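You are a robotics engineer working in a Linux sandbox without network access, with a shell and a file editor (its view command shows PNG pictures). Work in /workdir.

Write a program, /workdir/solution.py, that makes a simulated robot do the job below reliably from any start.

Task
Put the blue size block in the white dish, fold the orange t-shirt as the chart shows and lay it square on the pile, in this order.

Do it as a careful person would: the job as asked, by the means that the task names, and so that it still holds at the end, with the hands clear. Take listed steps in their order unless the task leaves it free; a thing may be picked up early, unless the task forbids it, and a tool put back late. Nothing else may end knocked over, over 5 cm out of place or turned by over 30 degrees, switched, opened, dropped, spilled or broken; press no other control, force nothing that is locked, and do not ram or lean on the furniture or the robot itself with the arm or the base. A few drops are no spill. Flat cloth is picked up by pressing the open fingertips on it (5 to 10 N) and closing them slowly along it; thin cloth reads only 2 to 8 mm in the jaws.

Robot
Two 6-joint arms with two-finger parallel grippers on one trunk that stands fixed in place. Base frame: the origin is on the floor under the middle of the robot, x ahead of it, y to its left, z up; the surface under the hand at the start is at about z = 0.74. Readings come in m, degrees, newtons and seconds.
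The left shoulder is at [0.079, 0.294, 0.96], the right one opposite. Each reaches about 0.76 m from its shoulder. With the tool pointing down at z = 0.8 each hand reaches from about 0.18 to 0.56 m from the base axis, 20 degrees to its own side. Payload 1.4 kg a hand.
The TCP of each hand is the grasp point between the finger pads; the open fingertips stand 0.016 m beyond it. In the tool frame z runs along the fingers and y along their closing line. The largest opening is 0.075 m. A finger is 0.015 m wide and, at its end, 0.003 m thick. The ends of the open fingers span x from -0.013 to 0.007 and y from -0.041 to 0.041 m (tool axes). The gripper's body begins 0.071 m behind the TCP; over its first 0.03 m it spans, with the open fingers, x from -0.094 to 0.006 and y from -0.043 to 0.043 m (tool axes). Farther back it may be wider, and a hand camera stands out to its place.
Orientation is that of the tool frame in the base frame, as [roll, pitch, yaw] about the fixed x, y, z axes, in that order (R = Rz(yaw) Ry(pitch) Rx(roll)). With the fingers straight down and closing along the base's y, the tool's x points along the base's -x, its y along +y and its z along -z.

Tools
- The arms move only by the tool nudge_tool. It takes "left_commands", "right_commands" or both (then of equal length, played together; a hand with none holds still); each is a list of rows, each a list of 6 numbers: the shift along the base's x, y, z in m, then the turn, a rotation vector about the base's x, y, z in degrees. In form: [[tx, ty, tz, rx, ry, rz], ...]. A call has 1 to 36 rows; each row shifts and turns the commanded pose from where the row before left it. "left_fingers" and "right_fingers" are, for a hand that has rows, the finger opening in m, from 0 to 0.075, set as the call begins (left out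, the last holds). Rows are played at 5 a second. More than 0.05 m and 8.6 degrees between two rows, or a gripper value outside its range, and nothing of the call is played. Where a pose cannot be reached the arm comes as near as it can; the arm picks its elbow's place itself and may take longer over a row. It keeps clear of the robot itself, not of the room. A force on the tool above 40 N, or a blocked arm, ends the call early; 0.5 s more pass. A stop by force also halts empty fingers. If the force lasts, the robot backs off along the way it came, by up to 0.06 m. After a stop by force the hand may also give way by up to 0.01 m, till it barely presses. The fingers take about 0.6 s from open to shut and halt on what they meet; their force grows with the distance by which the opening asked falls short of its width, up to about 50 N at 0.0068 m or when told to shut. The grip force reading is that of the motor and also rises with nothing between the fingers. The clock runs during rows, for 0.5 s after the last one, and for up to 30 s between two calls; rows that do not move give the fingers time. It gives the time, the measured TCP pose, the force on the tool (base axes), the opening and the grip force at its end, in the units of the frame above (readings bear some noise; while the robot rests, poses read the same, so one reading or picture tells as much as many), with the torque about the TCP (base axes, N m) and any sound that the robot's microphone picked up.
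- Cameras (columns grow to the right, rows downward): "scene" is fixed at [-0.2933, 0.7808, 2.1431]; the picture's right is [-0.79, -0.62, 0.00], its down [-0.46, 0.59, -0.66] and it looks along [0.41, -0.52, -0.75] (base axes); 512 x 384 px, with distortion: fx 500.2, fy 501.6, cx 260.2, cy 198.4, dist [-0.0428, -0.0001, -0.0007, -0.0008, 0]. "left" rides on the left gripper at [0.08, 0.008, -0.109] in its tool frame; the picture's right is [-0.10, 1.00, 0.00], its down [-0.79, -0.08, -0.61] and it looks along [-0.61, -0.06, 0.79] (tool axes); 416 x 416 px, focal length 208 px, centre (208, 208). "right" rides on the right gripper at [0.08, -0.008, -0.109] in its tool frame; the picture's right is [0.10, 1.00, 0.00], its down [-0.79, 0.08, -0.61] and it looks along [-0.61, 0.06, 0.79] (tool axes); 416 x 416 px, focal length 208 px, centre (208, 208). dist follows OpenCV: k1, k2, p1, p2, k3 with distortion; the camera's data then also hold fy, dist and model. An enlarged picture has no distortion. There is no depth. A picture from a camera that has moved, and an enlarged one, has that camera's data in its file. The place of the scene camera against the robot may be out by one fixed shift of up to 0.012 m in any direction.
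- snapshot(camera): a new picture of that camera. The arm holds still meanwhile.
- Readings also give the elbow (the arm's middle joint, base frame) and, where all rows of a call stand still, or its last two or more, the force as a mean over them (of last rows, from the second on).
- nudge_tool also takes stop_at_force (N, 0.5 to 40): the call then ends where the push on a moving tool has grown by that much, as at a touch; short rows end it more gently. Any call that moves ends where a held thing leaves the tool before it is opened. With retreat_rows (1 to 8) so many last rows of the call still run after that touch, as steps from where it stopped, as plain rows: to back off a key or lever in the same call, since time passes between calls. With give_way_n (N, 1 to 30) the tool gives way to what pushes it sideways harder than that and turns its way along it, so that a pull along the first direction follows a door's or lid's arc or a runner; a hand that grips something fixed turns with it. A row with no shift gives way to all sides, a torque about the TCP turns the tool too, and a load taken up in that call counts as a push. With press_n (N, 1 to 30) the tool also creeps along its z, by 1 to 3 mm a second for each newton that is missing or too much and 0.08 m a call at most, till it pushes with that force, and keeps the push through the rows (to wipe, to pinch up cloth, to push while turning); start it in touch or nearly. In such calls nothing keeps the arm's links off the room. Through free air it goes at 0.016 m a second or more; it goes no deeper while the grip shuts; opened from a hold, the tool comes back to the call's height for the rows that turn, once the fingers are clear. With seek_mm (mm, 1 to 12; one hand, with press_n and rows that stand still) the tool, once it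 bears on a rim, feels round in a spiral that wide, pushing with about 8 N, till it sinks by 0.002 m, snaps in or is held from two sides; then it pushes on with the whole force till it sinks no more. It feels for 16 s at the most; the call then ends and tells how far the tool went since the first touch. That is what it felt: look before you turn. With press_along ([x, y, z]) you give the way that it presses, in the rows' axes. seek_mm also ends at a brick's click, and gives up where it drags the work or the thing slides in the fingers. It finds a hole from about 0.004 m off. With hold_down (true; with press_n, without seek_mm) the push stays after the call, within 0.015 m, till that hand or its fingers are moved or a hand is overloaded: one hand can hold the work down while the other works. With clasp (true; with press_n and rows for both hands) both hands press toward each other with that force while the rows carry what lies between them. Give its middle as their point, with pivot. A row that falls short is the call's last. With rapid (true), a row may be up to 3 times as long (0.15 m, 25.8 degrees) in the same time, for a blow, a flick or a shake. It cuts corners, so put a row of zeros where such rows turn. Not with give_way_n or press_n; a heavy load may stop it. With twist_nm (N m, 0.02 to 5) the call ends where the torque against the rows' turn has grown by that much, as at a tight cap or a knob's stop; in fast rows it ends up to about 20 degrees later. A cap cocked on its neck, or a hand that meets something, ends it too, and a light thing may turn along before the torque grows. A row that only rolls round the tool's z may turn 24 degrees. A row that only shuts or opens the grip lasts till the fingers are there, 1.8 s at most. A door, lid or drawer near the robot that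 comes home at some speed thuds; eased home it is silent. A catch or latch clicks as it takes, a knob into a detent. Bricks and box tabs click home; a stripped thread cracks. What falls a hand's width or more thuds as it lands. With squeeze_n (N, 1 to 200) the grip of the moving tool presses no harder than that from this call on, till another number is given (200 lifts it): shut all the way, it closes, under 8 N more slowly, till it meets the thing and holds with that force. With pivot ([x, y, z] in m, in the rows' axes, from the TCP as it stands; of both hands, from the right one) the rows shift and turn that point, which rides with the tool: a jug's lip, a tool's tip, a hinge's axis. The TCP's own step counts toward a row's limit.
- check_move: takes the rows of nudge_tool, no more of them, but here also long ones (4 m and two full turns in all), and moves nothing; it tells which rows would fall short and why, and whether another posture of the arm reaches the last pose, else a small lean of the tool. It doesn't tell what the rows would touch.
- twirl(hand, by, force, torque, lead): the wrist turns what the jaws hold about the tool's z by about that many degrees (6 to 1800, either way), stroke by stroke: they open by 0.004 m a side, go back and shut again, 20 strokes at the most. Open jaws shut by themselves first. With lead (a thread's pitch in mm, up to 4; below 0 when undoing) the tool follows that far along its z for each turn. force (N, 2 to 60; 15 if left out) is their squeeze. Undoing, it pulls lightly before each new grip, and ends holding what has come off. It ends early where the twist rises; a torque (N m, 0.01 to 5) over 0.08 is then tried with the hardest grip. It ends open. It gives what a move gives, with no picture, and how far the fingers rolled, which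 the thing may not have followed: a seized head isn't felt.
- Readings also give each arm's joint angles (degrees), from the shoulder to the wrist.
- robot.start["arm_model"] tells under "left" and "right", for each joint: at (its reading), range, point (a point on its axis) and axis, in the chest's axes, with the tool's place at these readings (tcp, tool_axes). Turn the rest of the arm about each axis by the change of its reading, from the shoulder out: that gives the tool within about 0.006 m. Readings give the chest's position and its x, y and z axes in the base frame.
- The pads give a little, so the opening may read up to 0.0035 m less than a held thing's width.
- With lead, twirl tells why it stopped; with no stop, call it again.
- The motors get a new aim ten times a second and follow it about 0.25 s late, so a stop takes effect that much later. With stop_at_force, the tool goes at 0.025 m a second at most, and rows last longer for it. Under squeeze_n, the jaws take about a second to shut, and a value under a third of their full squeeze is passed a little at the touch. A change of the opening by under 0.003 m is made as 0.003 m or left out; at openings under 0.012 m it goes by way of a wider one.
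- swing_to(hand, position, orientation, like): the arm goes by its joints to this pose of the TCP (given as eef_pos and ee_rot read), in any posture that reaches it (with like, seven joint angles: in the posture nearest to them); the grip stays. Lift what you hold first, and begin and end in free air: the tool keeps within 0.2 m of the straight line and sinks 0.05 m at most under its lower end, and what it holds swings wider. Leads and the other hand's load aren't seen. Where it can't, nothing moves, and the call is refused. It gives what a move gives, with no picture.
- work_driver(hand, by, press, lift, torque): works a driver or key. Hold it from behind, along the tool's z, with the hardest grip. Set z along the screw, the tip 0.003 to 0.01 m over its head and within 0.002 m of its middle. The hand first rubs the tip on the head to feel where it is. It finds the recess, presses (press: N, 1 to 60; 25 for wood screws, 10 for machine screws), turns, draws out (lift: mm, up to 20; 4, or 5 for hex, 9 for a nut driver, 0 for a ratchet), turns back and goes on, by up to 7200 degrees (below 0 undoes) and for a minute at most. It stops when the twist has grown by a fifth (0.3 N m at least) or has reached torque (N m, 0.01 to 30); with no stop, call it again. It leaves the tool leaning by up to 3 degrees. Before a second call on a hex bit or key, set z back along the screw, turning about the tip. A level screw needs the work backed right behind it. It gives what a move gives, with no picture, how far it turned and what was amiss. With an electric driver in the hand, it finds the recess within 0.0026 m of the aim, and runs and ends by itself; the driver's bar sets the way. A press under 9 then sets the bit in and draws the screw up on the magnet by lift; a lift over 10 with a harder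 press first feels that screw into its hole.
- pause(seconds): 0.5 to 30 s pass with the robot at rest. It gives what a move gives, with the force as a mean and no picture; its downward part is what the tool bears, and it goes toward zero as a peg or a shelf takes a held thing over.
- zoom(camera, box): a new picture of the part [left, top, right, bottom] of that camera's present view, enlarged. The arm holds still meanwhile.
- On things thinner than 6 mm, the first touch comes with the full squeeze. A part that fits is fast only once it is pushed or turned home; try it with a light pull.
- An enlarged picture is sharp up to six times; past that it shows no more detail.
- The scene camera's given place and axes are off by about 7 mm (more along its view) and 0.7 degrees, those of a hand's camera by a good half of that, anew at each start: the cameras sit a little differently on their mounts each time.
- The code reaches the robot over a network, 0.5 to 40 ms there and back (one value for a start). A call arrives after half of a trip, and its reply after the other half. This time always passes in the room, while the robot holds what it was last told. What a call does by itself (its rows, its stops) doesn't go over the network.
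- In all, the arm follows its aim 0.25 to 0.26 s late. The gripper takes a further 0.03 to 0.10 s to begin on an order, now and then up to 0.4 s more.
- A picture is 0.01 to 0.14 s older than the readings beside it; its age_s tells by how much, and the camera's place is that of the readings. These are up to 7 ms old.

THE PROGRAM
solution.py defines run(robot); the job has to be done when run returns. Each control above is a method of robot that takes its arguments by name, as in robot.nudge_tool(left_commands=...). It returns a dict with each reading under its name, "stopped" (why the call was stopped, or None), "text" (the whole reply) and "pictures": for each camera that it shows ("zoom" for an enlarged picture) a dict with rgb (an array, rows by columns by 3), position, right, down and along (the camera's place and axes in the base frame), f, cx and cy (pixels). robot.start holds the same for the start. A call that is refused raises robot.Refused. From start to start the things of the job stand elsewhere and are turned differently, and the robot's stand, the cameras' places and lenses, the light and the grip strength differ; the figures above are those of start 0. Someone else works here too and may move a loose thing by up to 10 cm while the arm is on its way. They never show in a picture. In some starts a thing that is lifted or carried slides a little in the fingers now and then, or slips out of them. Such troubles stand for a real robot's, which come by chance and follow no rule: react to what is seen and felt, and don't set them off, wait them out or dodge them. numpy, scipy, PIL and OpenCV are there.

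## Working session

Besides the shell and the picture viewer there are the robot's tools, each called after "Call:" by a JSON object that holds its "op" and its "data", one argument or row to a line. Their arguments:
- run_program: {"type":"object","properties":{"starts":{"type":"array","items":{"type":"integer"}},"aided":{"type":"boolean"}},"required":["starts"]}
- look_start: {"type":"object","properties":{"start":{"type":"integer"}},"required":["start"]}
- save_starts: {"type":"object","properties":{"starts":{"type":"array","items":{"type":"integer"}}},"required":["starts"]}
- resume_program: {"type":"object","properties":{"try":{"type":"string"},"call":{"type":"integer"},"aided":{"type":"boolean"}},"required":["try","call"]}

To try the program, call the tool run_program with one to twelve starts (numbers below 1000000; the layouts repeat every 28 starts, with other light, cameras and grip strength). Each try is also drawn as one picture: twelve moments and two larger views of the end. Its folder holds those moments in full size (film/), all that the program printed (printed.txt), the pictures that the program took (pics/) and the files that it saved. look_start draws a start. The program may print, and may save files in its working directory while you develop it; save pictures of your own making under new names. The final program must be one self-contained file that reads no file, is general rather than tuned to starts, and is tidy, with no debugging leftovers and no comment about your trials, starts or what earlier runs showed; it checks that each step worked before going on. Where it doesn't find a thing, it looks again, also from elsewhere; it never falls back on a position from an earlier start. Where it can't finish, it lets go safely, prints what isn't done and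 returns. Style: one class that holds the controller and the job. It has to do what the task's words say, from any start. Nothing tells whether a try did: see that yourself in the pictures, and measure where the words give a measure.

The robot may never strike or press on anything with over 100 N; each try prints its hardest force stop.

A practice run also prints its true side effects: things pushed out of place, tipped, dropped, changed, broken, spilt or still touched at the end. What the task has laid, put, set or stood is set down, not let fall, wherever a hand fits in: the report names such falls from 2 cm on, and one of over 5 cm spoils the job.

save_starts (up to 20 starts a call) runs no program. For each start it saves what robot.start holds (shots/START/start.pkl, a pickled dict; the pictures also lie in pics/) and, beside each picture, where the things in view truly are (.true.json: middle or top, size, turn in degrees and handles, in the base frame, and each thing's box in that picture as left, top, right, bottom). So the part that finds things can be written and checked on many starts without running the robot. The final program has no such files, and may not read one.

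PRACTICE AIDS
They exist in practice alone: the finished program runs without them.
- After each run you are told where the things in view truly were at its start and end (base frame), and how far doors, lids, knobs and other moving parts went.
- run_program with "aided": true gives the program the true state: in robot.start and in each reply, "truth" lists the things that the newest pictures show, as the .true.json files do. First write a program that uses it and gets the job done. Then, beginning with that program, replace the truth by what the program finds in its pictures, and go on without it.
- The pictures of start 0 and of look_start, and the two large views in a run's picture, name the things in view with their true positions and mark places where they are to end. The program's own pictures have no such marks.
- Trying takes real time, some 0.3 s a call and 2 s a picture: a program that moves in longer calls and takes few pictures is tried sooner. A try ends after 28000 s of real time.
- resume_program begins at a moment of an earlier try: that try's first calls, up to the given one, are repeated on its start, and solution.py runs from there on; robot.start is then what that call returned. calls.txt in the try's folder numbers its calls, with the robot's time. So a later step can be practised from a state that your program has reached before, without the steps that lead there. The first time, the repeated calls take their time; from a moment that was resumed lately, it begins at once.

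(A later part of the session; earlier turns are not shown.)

View /workdir/v/a.png

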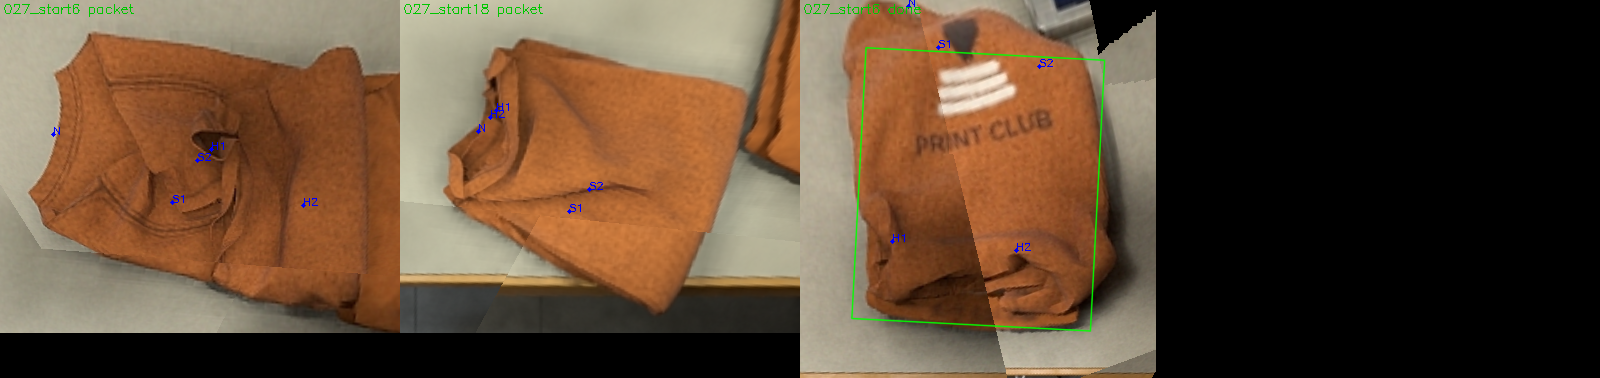

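```bash
cd /workdir && ls && wc -l src/*.py dev/*.py && cat mk.sh
```

```text
__pycache__
ba.py
ba2.py
balls.pkl
cam.py
cmodel.py
dev
dev_v1
dry.py
emb.py
fake.py
fitb.py
fitc.py
fitcoll.py
kin.py
lg.sh
lib.py
mk.sh
mont.py
pics
raw.py
runs
shots
solution.py
src
src_v1
start0
t1.py
t2.py
t3.py
t4.py
t5.py
t6.py
top.py
v
zoomtop.py
   254 src/a_geom.py
   112 src/b_see.py
   160 src/b_things.py
   237 src/c_ctrl.py
   354 src/d_job.py
   104 dev/base.py
    30 dev/common.py
    59 dev/dev.py
    23 dev/e1.py
    77 dev/e10.py
    71 dev/e11.py
    28 dev/e12.py
    82 dev/e13.py
    47 dev/e14.py
     3 dev/e15.py
     7 dev/e16.py
     6 dev/e17.py
    33 dev/e2.py
    25 dev/e3.py
    60 dev/e4.py
    11 dev/e5.py
    16 dev/e6.py
     3 dev/e7.py
    12 dev/e8.py
    17 dev/e9.py
  1831 total
#!/bin/sh
# mk.sh [experiment]
cd /workdir
if [ -n "$1" ]; then cat src/[a-y]*.py dev/dev.py dev/common.py dev/$1.py > solution.py; else cat src/*.py > solution.py; fi
python3 -m py_compile solution.py
```

```bash
cd /workdir && cat src/a_geom.py src/c_ctrl.py
```

```text
"""Put the size block in the dish, fold the t-shirt as the chart shows and lay it on the pile."""
import cv2
import numpy as np
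from scipy import ndimage
from scipy.optimize import least_squares, minimize
from scipy.spatial.transform import Rotation

HANDS = ("left", "right")
SIDE = {"left": 1, "right": -1}
UP = np.array([0.0, 0.0, 1.0])
TABLE = 0.74                    # height of the table top
TIP = 0.016                     # how far the fingertips stand beyond the TCP
WIDE = 0.075                    # largest opening of the fingers
ROW_SHIFT, ROW_TURN = 0.049, 8.4
ROOM = 0.012                    # kept between an arm and what it must not touch

# ---------------------------------------------------------------- the arms

UPPER_ARM, FOREARM, ELBOW_BEND = 0.264, 0.2522, np.radians(13.76)
SHOULDER_OUT, WRIST, HAND, HAND_OFFSET = 0.02, 0.074, 0.1664, 0.0438
JOINT_RANGE = np.radians([[-148, 173], [-88, 118], [2, 175], [-88, 88], [2, 178], [-118, 118]])
HOME = np.radians([0, 25, 90, 65, 90, 0])       # the posture in which the TCP reads true
# The left arm's bulk as balls: the link (in the order of links()), the centre on it and the radius in mm.
BALLS = np.array([(0, 0, 30, -5, 16), (0, 0, -30, -5, 16), (0, -32, 25, -42, 20), (0, -32, -25, -42, 20),
                  (0, -12, 25, -80, 22), (0, -12, -25, -80, 22), (0, -76, 38, -76, 24), (0, -76, -38, -76, 24),
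                  (0, -44, 0, -125, 32), (0, 30, 4, -128, 12), (0, 58, 5, -124, 12), (0, 85, 7, -120, 18),
                  (1, 0, 0, 7, 38), (1, -68, -9, 9, 27), (2, -61, 0, 59, 35), (2, 0, -6, 18, 46),
                  (3, -2, -7, -22, 47), (3, 4, 0, -67, 30), (3, -14, -3, -118, 28), (3, -12, 0, -170, 30),
                  (3, -26, -46, -208, 34), (4, -3, -10, -4, 53), (4, 2, -5, -48, 46), (4, 0, 0, -121, 40),
                  (4, 0, 0, -180, 41)], float)
RADII = BALLS[:, 4] / 1000
FORE, WRISTS = slice(0, 17), slice(4, 17)       # the balls up to the forearm, with and without the fingers
# Boxes, each as its centre, yaw and half sizes.
TRUNK = [((0.0, 0.0, 0.0), 0, (0.169, 0.435, 0.881)), ((0.0, 0.0, 0.0), 0, (0.08, 0.4, 0.95))]
TABLE_TOP = ((0.5, 0.0, 0.0), 0, (1.0, 1.5, TABLE))
# How readily a tool gives way: in yaw, in the level of its fingertips, in its lean, and in place.
FREELY = np.r_[np.radians([25, 25, 25]), 0.001, 0.001, 0.001]
LEVEL = np.r_[np.radians([15, 4, 25]), 0.001, 0.001, 0.001]
DOWN = np.diag([-1.0, 1.0, -1.0])
CAMERA = np.array([0.08, 0.0, -0.125])         # a hand camera's place from the fingertips, in the tool's axes
# The open gripper as the left hand's camera sees it; the right one is its mirror image.
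GRIPPER_OUTLINE = np.array([(46, 288), (98, 230), (145, 176), (165, 178), (172, 270), (260, 266),
                            (254, 170), (274, 166), (312, 206), (367, 240), (400, 295), (352, 350),
                            (352, 385), (300, 416), (140, 416), (92, 350)])


def unit(v):
    v = np.asarray(v, float)
    return v / (np.linalg.norm(v, axis=-1, keepdims=True) + 1e-12)


def heading(degrees):
    """The level unit vector at this angle from the base's x."""
    return np.array([np.cos(np.radians(degrees)), np.sin(np.radians(degrees))])


def bearing(v):
    return float(np.degrees(np.arctan2(v[1], v[0])))


def wrap(degrees, period=360.0):
    return (degrees + period / 2) % period - period / 2


def at(xy, height):
    """The point this high over the table."""
    return np.array([xy[0], xy[1], TABLE + height])


def turn(vector):
    return Rotation.from_rotvec(vector).as_matrix()


def leaning(toward, degrees):
    """The turn that swings downward fingers out toward a bearing."""
    x, y = heading(toward)
    return turn(np.multiply.outer(np.radians(degrees), [y, -x, 0.0]))


def pointing(yaw, lean=0.0, toward=None):
    """Fingers down, closing across the bearing yaw, then leaned (toward yaw, unless told)."""
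    return leaning(yaw if toward is None else toward, lean) @ turn(np.radians(yaw) * UP) @ DOWN


def shoulder(hand):
    return np.array([0.06, 0.3 * SIDE[hand], 0.96])


def outward(hand, place):
    """The bearing from an arm's shoulder to a place."""
    return bearing(np.asarray(place)[:2] - shoulder(hand)[:2])


def links(hand, q):
    """The origins and axes of tool, outer wrist, inner wrist, forearm and upper arm, for one posture or a stack."""
    side = SIDE[hand]
    q = np.moveaxis(np.asarray(q)[..., None], -2, 0)
    out = np.cos(q[0]) * [1, 0, 0] - side * np.sin(q[0]) * [0, 1, 0]
    across = np.cos(q[0]) * [0, 1, 0] + side * np.sin(q[0]) * [1, 0, 0]

    def link(angle):
        return out * np.sin(angle) + UP * np.cos(angle)

    forearm, pitch = q[1] + q[2] - ELBOW_BEND, q[1] + q[2] + q[3]
    swing, roll = side * (q[4] - np.pi / 2), -side * q[5]
    z = link(pitch) * np.cos(swing) + across * np.sin(swing)
    x0, y0 = link(pitch + np.pi / 2), across * np.cos(swing) - link(pitch) * np.sin(swing)
    x, y = x0 * np.cos(roll) + y0 * np.sin(roll), y0 * np.cos(roll) - x0 * np.sin(roll)
    elbow = shoulder(hand) + SHOULDER_OUT * out + UPPER_ARM * link(q[1])
    inner = elbow + FOREARM * link(forearm)
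    outer = inner + WRIST * link(pitch)
    axes = [(x, y, z), (x0, y0, z)] + [(link(angle + np.pi / 2), across, link(angle)) for angle in (pitch, forearm, q[1])]
    return (np.stack([outer + HAND * z + HAND_OFFSET * x, outer, inner, inner, elbow], axis=-2),
            np.stack([np.stack(three, axis=-1) for three in axes], axis=-3))


def forward_kinematics(hand, q):
    origins, axes = links(hand, q)
    return origins[0], axes[0]


def ball_centres(hand, q):
    origins, axes = links(hand, q)
    link = BALLS[:, 0].astype(int)
    offsets = BALLS[:, 1:4] * [1, SIDE[hand], 1] / 1000
    return origins[..., link, :] + np.einsum("...kij,kj->...ki", axes[..., link, :, :], offsets)


def box_distance(points, centre, yaw, half):
    c, s = heading(yaw)
    beyond = np.abs((points - centre) @ [[c, -s, 0], [s, c, 0], [0, 0, 1]]) - half
    return np.linalg.norm(np.maximum(beyond, 0), axis=-1) + np.minimum(beyond.max(-1), 0)


def inverse_kinematics(hand, place, axes):
    """Joint angles for a stack of tool poses, and how far the wrist is from the bounds of its reach."""
    side, x, z = SIDE[hand], axes[..., 0], axes[..., 2]
    wrist = place - HAND * z - HAND_OFFSET * x - shoulder(hand)
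    azimuth = np.arctan2(wrist[..., 1], wrist[..., 0])
    c, s = np.cos(azimuth), np.sin(azimuth)
    pitch = np.arctan2(z[..., 0] * c + z[..., 1] * s, z[..., 2]) % (2 * np.pi)
    radius = np.hypot(wrist[..., 0], wrist[..., 1])
    out, up = radius - SHOULDER_OUT - WRIST * np.sin(pitch), wrist[..., 2] - WRIST * np.cos(pitch)
    span = np.hypot(out, up)
    elbow = np.arccos(np.clip((span ** 2 - UPPER_ARM ** 2 - FOREARM ** 2) / (2 * UPPER_ARM * FOREARM), -1, 1))
    lift = np.arctan2(out, up) - np.arctan2(FOREARM * np.sin(elbow), UPPER_ARM + FOREARM * np.cos(elbow))
    x0 = np.stack([np.cos(pitch) * c, np.cos(pitch) * s, -np.sin(pitch)], axis=-1)
    roll = np.arctan2(-(x0 * axes[..., 1]).sum(-1), (x0 * x).sum(-1))
    swing = np.arcsin(np.clip(z[..., 1] * c - z[..., 0] * s, -1, 1))
    q = np.stack([-side * azimuth, lift, elbow + ELBOW_BEND, pitch - lift - elbow - ELBOW_BEND,
                  np.pi / 2 + side * swing, -side * roll], axis=-1)
    return q, np.stack([UPPER_ARM + FOREARM - span, span - 0.09, radius - 0.06], axis=-1)


# ---------------------------------------------------------------- the cameras

def camera_axes(picture):
    return np.array([picture["right"], picture["down"], picture["along"]], float)


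def project(picture, points):
    """Where points of the base frame show in a hand camera's picture."""
    seen = (np.asarray(points, float) - picture["position"]) @ camera_axes(picture).T
    depth = np.maximum(seen[..., 2:], 1e-3)
    return picture["f"] * seen[..., :2] / depth + [picture["cx"] - 0.5, picture["cy"] - 0.5]


def sight_lines(picture, pixels):
    """The directions, in the camera's own axes, in which it sees these pixels."""
    flat = (np.asarray(pixels, float) - [picture["cx"] - 0.5, picture["cy"] - 0.5]) / picture["f"]
    return unit(np.concatenate([flat, np.ones_like(flat[..., :1])], axis=-1))


def unproject(picture, pixels, height):
    """The places (x, y), this high over the table, that show at these pixels."""
    rays = sight_lines(picture, pixels) @ camera_axes(picture)
    origin = np.asarray(picture["position"], float)
    return (origin + rays * (TABLE + height - origin[2]) / np.minimum(rays[..., 2:], -1e-3))[..., :2]


def free_view(picture):
    """The part of a hand camera's picture that is hidden neither by its gripper nor by the other arm."""
    mask = np.ones((416, 416), np.uint8)
    cv2.fillPoly(mask, [GRIPPER_OUTLINE.astype(np.int32)], 0)
    mask = mask[:, ::SIDE[picture["hand"]]].copy()
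    for centre, radius in zip(picture.get("other_arm", []), RADII + 0.008):
        depth = (centre - picture["position"]) @ picture["along"]
        if depth > 1.5 * radius:
            spread = picture["f"] * radius * np.linalg.norm(centre - picture["position"]) / depth ** 2
            cv2.circle(mask, project(picture, centre).astype(int).tolist(), int(spread), 0, -1)
    return mask


class Grid:
    """A plan of part of the table: rows run toward the robot, columns toward its right."""

    def __init__(self, x, y, step):
        self.corner, self.step = np.array([x[1], y[1]]), step
        self.shape = (round((x[1] - x[0]) / step), round((y[1] - y[0]) / step))
        self.places = self.corner - step * np.moveaxis(np.indices(self.shape), 0, -1)

    def place(self, pixels):
        return self.corner - self.step * np.asarray(pixels, float)[..., ::-1]

    def pixel(self, places):
        return ((self.corner - np.asarray(places, float)[..., :2]) / self.step)[..., ::-1]

    def warp(self, picture, image, height):
        """An image in the picture's own pixels, as it lies on a level plane this high over the table."""
        points = np.concatenate([self.places, np.full(self.shape + (1,), TABLE + height)], axis=-1)
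        return cv2.remap(image, project(picture, points).astype(np.float32), None, cv2.INTER_LINEAR)

    def fill(self, outline):
        mask = np.zeros(self.shape, np.uint8)
        cv2.fillPoly(mask, [np.round(self.pixel(outline) * 16).astype(np.int32)], 1, shift=4)
        return mask > 0

    def read(self, image, places):
        pixels = self.pixel(places)
        return ndimage.map_coordinates(image, [pixels[..., 1], pixels[..., 0]], order=1, mode="nearest")

    def outline(self, mask):
        contours = cv2.findContours(mask.astype(np.uint8), cv2.RETR_EXTERNAL, cv2.CHAIN_APPROX_NONE)[0]
        return self.place(max(contours, key=cv2.contourArea)[:, 0])


def landmarks(picture):
    """Distinct spots of a picture, described as seen from above: pixels, rough places, descriptors."""
    grid = Grid((0.1, 1.05), (-0.5, 0.8), 0.0016)
    grey = np.log(grid.warp(picture, picture["rgb"], 0.01).astype(np.float32).mean(2) + 12)
    grey = np.clip((grey - cv2.blur(grey, (61, 61))) * 130 + 128, 0, 255).astype(np.uint8)
    free = cv2.erode(grid.warp(picture, free_view(picture), 0.01), np.ones((13, 13), np.uint8))
    sift = cv2.SIFT_create(1200, contrastThreshold=0.02)
    spots = list({spot.pt: spot for spot in sift.detect(grey, free)}.values())
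    if len(spots) < 3:
        return np.zeros((0, 2)), np.zeros((0, 2)), np.zeros((0, 128))
    for spot in spots:
        spot.angle = 0
    spots, looks = sift.compute(grey, spots)
    places = grid.place([spot.pt for spot in spots])
    pixels = project(picture, np.c_[places, np.full(len(places), TABLE + 0.01)])
    return pixels, places, np.sqrt(looks / (looks.sum(1, keepdims=True) + 1e-9))


def pair_landmarks(first, second):
    """The indices of the landmarks that two pictures have in common."""
    if min(len(first[0]), len(second[0])) < 3:
        return np.zeros(0, int), np.zeros(0, int)
    alike = first[2] @ second[2].T
    alike[np.linalg.norm(first[1][:, None] - second[1][None], axis=2) > 0.2] = 0
    best = alike.argmax(1)
    runner_up, winner = np.sqrt(2 - 2 * np.minimum(np.sort(alike, 1)[:, -2:], 1)).T
    sure = (winner < 0.75 * runner_up) & (winner < 0.45) & (alike.argmax(0)[best] == np.arange(len(best)))
    return np.nonzero(sure)[0], best[sure]


PARKED = {"left": (at((0.32, 0.4), 0.27), pointing(0)), "right": (at((0.25, -0.28), 0.245), pointing(30))}


class Trouble(Exception):
    """A step did not work."""


class ShirtFolder:
    """The controller of both arms, and the job."""

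    def __init__(self, robot):
        self.robot = robot
        self.reading = robot.start
        # For each arm: the offsets of its six joints, and the shift and turn of its camera's mount.
        self.errors = {hand: np.zeros(12) for hand in HANDS}
        self.shifts = {hand: np.zeros(3) for hand in HANDS}
        self.opening = {hand: WIDE for hand in HANDS}
        self.obstacles = {"table": TABLE_TOP}
        self.take_up_readings()

    # ------------------------------------------------------------ read poses and true poses

    def read_pose(self, hand):
        angles = self.reading[hand + "_ee_rot"]
        return (np.array(self.reading[hand + "_eef_pos"], float),
                Rotation.from_euler("xyz", angles, degrees=True).as_matrix())

    def joints(self, hand):
        return np.radians(self.reading[hand + "_joint angles"])[[0, 1, 3, 4, 5, 6]]

    def gap(self, hand):
        return self.reading[hand + "_finger_gap"]

    @staticmethod
    def home_shift(hand, errors):
        return forward_kinematics(hand, HOME)[0] - forward_kinematics(hand, HOME + errors[:6])[0]

    def true_pose(self, hand):
        """Where the middle between the fingertips truly is, and the tool's axes."""
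        place, axes = forward_kinematics(hand, self.joints(hand) + self.errors[hand][:6])
        return place + self.shifts[hand] + TIP * axes[:, 2], axes

    def take_up_readings(self):
        self.commanded = {hand: self.read_pose(hand) for hand in HANDS}
        self.aim = {hand: self.true_pose(hand) for hand in HANDS}
        self.give = np.zeros(12)

    def corrected(self, picture, errors=None):
        """The picture, with its camera where the arm's errors truly put it."""
        hand, q, given = picture["hand"], picture["joints"], picture["given"]
        errors = self.errors[hand] if errors is None else errors
        read_place, read_axes = forward_kinematics(hand, q)
        place, axes = forward_kinematics(hand, q + errors[:6])
        mount = read_axes.T @ (np.asarray(given["position"]) - read_place) + errors[6:9]
        right, down, along = (axes @ turn(errors[9:]) @ read_axes.T @ camera_axes(given).T).T
        return dict(picture, position=place + self.home_shift(hand, errors) + axes @ mount,
                    right=right, down=down, along=along)

    # ------------------------------------------------------------ moving

    def postures(self, aims, ways):
        """For a stack of ways for the tools to give way: their axes, the joint readings and the room that is lacking."""
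        tools, joints, balls, room = {}, {}, [], []
        for hand, way in zip(HANDS, np.moveaxis(ways, 1, 0)):
            place, axes = aims[hand]
            yaw, tilt, lean = (turn(way[:, [k]] * axis) for k, axis in enumerate(np.eye(3)[[2, 0, 1]]))
            tools[hand] = axes = yaw @ axes @ tilt @ lean
            q, reach = inverse_kinematics(hand, place + way[:, 3:] - TIP * axes[..., 2] - self.shifts[hand], axes)
            joints[hand] = q - self.errors[hand][:6]
            truly, as_read = ball_centres(hand, np.stack([q, joints[hand]]))
            truly = truly + self.shifts[hand]
            balls.append(np.stack([truly, as_read], axis=1))
            room += [reach, 0.17 * (joints[hand] - JOINT_RANGE[:, 0]), 0.17 * (JOINT_RANGE[:, 1] - joints[hand])]
            room += [box_distance(as_read[:, FORE], *box) - RADII[FORE] for box in TRUNK]
            room += [box_distance(truly[:, WRISTS], *box) - RADII[WRISTS] for box in self.obstacles.values()]
        left, right = balls
        squares = (left ** 2).sum(-1)[..., None] + (right ** 2).sum(-1)[:, :, None] - 2 * left @ right.swapaxes(2, 3)
        room.append((np.sqrt(squares) - RADII - RADII[:, None]).min(axis=(1, 2)))
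        return tools, joints, np.maximum(ROOM - np.concatenate(room, axis=1), 0)

    def give_way(self, aims, ease, start):
        """How the tools best turn aside to reach their places and keep clear; with their axes and joint readings."""
        known = {}

        def costs(give):
            if give.tobytes() not in known:
                probes = give + 1e-4 * np.eye(13, 12, -1)
                known[give.tobytes()] = np.c_[probes, self.postures(aims, probes.reshape(-1, 2, 6) * ease)[2] / 0.003]
            return known[give.tobytes()]

        give = np.zeros(12)
        tools, joints, lacking = self.postures(aims, give.reshape(1, 2, 6))
        if lacking.any():
            give = least_squares(lambda x: costs(x)[0], start, lambda x: (costs(x)[1:] - costs(x)[0]).T / 1e-4,
                                 method="lm", x_scale=np.ones(12), ftol=3e-3, max_nfev=25).x
            tools, joints, _ = self.postures(aims, give.reshape(1, 2, 6) * ease)
        return give, {hand: tools[hand][0] for hand in HANDS}, {hand: joints[hand][0] for hand in HANDS}

    def level_tools(self, **poses):
        """The axes nearest to those of the poses that the hands can take there with their fingertips as level."""
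        tools = self.give_way({**self.aim, **poses}, LEVEL, np.zeros(12))[1]
        return {hand: tools[hand] for hand in poses}

    def commands_for(self, aims):
        self.give, _, joints = self.give_way(aims, FREELY, self.give)
        return {hand: forward_kinematics(hand, joints[hand]) for hand in HANDS}

    @staticmethod
    def between(start, end, share):
        swing = Rotation.from_matrix(end[1] @ start[1].T).as_rotvec()
        return start[0] + share * (end[0] - start[0]), turn(share * swing) @ start[1]

    @staticmethod
    def step(start, end):
        return np.r_[end[0] - start[0], Rotation.from_matrix(end[1] @ start[1].T).as_rotvec(degrees=True)]

    def plan(self, legs):
        """The commanded poses, row by row, for legs of the form ({hand: (place, axes)}, speed)."""
        poses = [dict(self.commanded)]

        def rows_needed(starts, ends, shift):
            steps = np.array([self.step(starts[hand], ends[hand]) for hand in HANDS]).reshape(2, 2, 3)
            return max(1, int(np.ceil((np.linalg.norm(steps, axis=2) / [shift, ROW_TURN]).max() - 1e-6)))

        def part_way(starts, ends, share):
            return {hand: self.between(starts[hand], ends[hand], share) for hand in HANDS}

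        for goals, speed in legs:
            starts = dict(self.aim)
            self.aim.update({hand: (np.array(place, float), axes) for hand, (place, axes) in goals.items()})
            count = rows_needed(starts, self.aim, min(speed / 5, ROW_SHIFT))
            for k in range(1, count + 1):
                last, pose = poses[-1], self.commands_for(part_way(starts, self.aim, k / count))
                parts = rows_needed(last, pose, ROW_SHIFT)
                poses += [part_way(last, pose, j / parts) for j in range(1, parts + 1)]
        return poses

    def move(self, *legs, fingers=None, wait=0, rest=0, **options):
        """Play legs, with still rows before (wait) and after (rest); the fingers move as the call begins.

        Returns why the move was stopped, or None."""
        fingers = fingers or {}
        poses = self.plan(legs or [({}, 0.1)])
        poses = poses[:1] * wait + poses + poses[-1:] * rest
        self.opening.update(fingers)
        for first in range(0, len(poses) - 1, 36):
            part = poses[first:first + 37]
            call = {hand + "_commands": [np.round(self.step(a[hand], b[hand]), 6).tolist()
                                         for a, b in zip(part, part[1:])] for hand in HANDS}
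            if first == 0:
                call.update({hand + "_fingers": float(width) for hand, width in fingers.items()})
            self.reading = self.robot.nudge_tool(**call, **options)
            self.commanded = dict(part[-1])
            if self.reading["stopped"] or "out of reach" in self.reading["text"]:
                self.take_up_readings()
                return self.reading["stopped"] or "out of reach"
        return None

    # ------------------------------------------------------------ looking

    def snap(self, hand):
        """A picture from a hand's camera, once its arm has come to rest."""
        if np.abs(inverse_kinematics(hand, *self.commanded[hand])[0] - self.joints(hand)).max() > np.radians(1):
            self.move(rest=2)
        given = self.robot.snapshot(camera=hand)["pictures"][hand]
        other = HANDS[hand == "left"]
        other_arm = ball_centres(other, self.joints(other) + self.errors[other][:6]) + self.shifts[other]
        return self.corrected(dict(given, hand=hand, joints=self.joints(hand), given=given, other_arm=other_arm))

    def look(self, **poses):
        """Take the hands to these poses, and a picture with each; empty fingers open out of the view."""
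        self.move((poses, 0.25), fingers={hand: WIDE for hand in poses if 0 < self.opening[hand] < WIDE}, rest=1)
        return [self.snap(hand) for hand in poses]

    def look_at(self, hand, place, yaw, lean, distance):
        """A picture with this place in the middle of what the fingers leave free."""
        axes = pointing(yaw, lean)
        return self.look(**{hand: (place - axes @ (CAMERA + distance * unit([-0.17, 0, 1])), axes)})[0]

    def park(self, *hands):
        self.move(({hand: PARKED[hand] for hand in hands}, 0.25))

    def survey(self, shift=0.0):
        """Pictures of the whole work place, from postures that differ in every joint."""
        stations = [  # x, y, height and yaw of the left hand, then of the right
            ((0.25, 0.20, 0.28, 0), (0.25, -0.20, 0.28, 0)),
            ((0.27, 0.35, 0.36, 0), (0.25, -0.28, 0.36, 15)),
            ((0.42, 0.28, 0.27, -25), (0.42, -0.25, 0.26, 10)),
            ((0.38, 0.38, 0.26, -75), (0.40, -0.15, 0.22, -30)),
            ((0.30, 0.12, 0.28, -60), (0.33, -0.30, 0.24, 60)),
            ((0.36, 0.10, 0.24, 15), (0.25, -0.22, 0.20, 25)),
            ((0.48, 0.30, 0.20, 0), (0.33, -0.08, 0.26, 75)),
            ((0.30, 0.45, 0.28, -10), (0.28, -0.02, 0.30, 35))]
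        pictures = []
        for station in stations:
            pictures += self.look(**{hand: (at((x + shift, y), height - TIP), pointing(yaw))
                                     for hand, (x, y, height, yaw) in zip(HANDS, station)})
        return pictures

    def calibrate(self, pictures):
        """Find the arms' errors that make the lines of sight to the same spots meet."""
        marks = [landmarks(picture) for picture in pictures]
        index, lines = [[], []], [[], []]
        for i in range(len(pictures)):
            for j in range(i):
                for k, (n, chosen) in enumerate(zip((i, j), pair_landmarks(marks[i], marks[j]))):
                    index[k] += [n] * len(chosen)
                    lines[k] += list(sight_lines(pictures[n], marks[n][0][chosen]))
        if len(index[0]) < 60:
            return False
        index, lines = np.array(index), np.array(lines)
        spread = np.tile(np.r_[np.radians([0.6, 0.6, 0.6, 3, 2.5, 2.5]), [0.003] * 3, np.radians([0.3] * 3)], 2)

        def misses(x):
            errors = dict(zip(HANDS, (x * spread).reshape(2, 12)))
            cameras = [self.corrected(picture, errors[picture["hand"]]) for picture in pictures]
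            origin = np.array([camera["position"] for camera in cameras])
            a, b = np.einsum("kni,knij->knj", lines, np.array([camera_axes(c) for c in cameras])[index])
            base = origin[index[1]] - origin[index[0]]
            scale = np.sqrt((np.cross(a, base) ** 2).sum(1) + (np.cross(b, base) ** 2).sum(1))
            return pictures[0]["f"] * (np.cross(a, b) * base).sum(1) / scale

        x = np.zeros(24)
        for tolerance in (8, 3, 1):
            def residuals(x):
                miss = misses(x) / tolerance
                return np.r_[0.5 * np.sign(miss) * np.sqrt(np.log1p(miss ** 2)), x]
            x = least_squares(residuals, x, max_nfev=10).x
        if np.median(np.abs(misses(x))) > 1.5:
            return False
        self.errors = dict(zip(HANDS, (x * spread).reshape(2, 12)))
        self.shifts = {hand: self.home_shift(hand, self.errors[hand]) for hand in HANDS}
        self.aim = {hand: self.true_pose(hand) for hand in HANDS}
        return True
```

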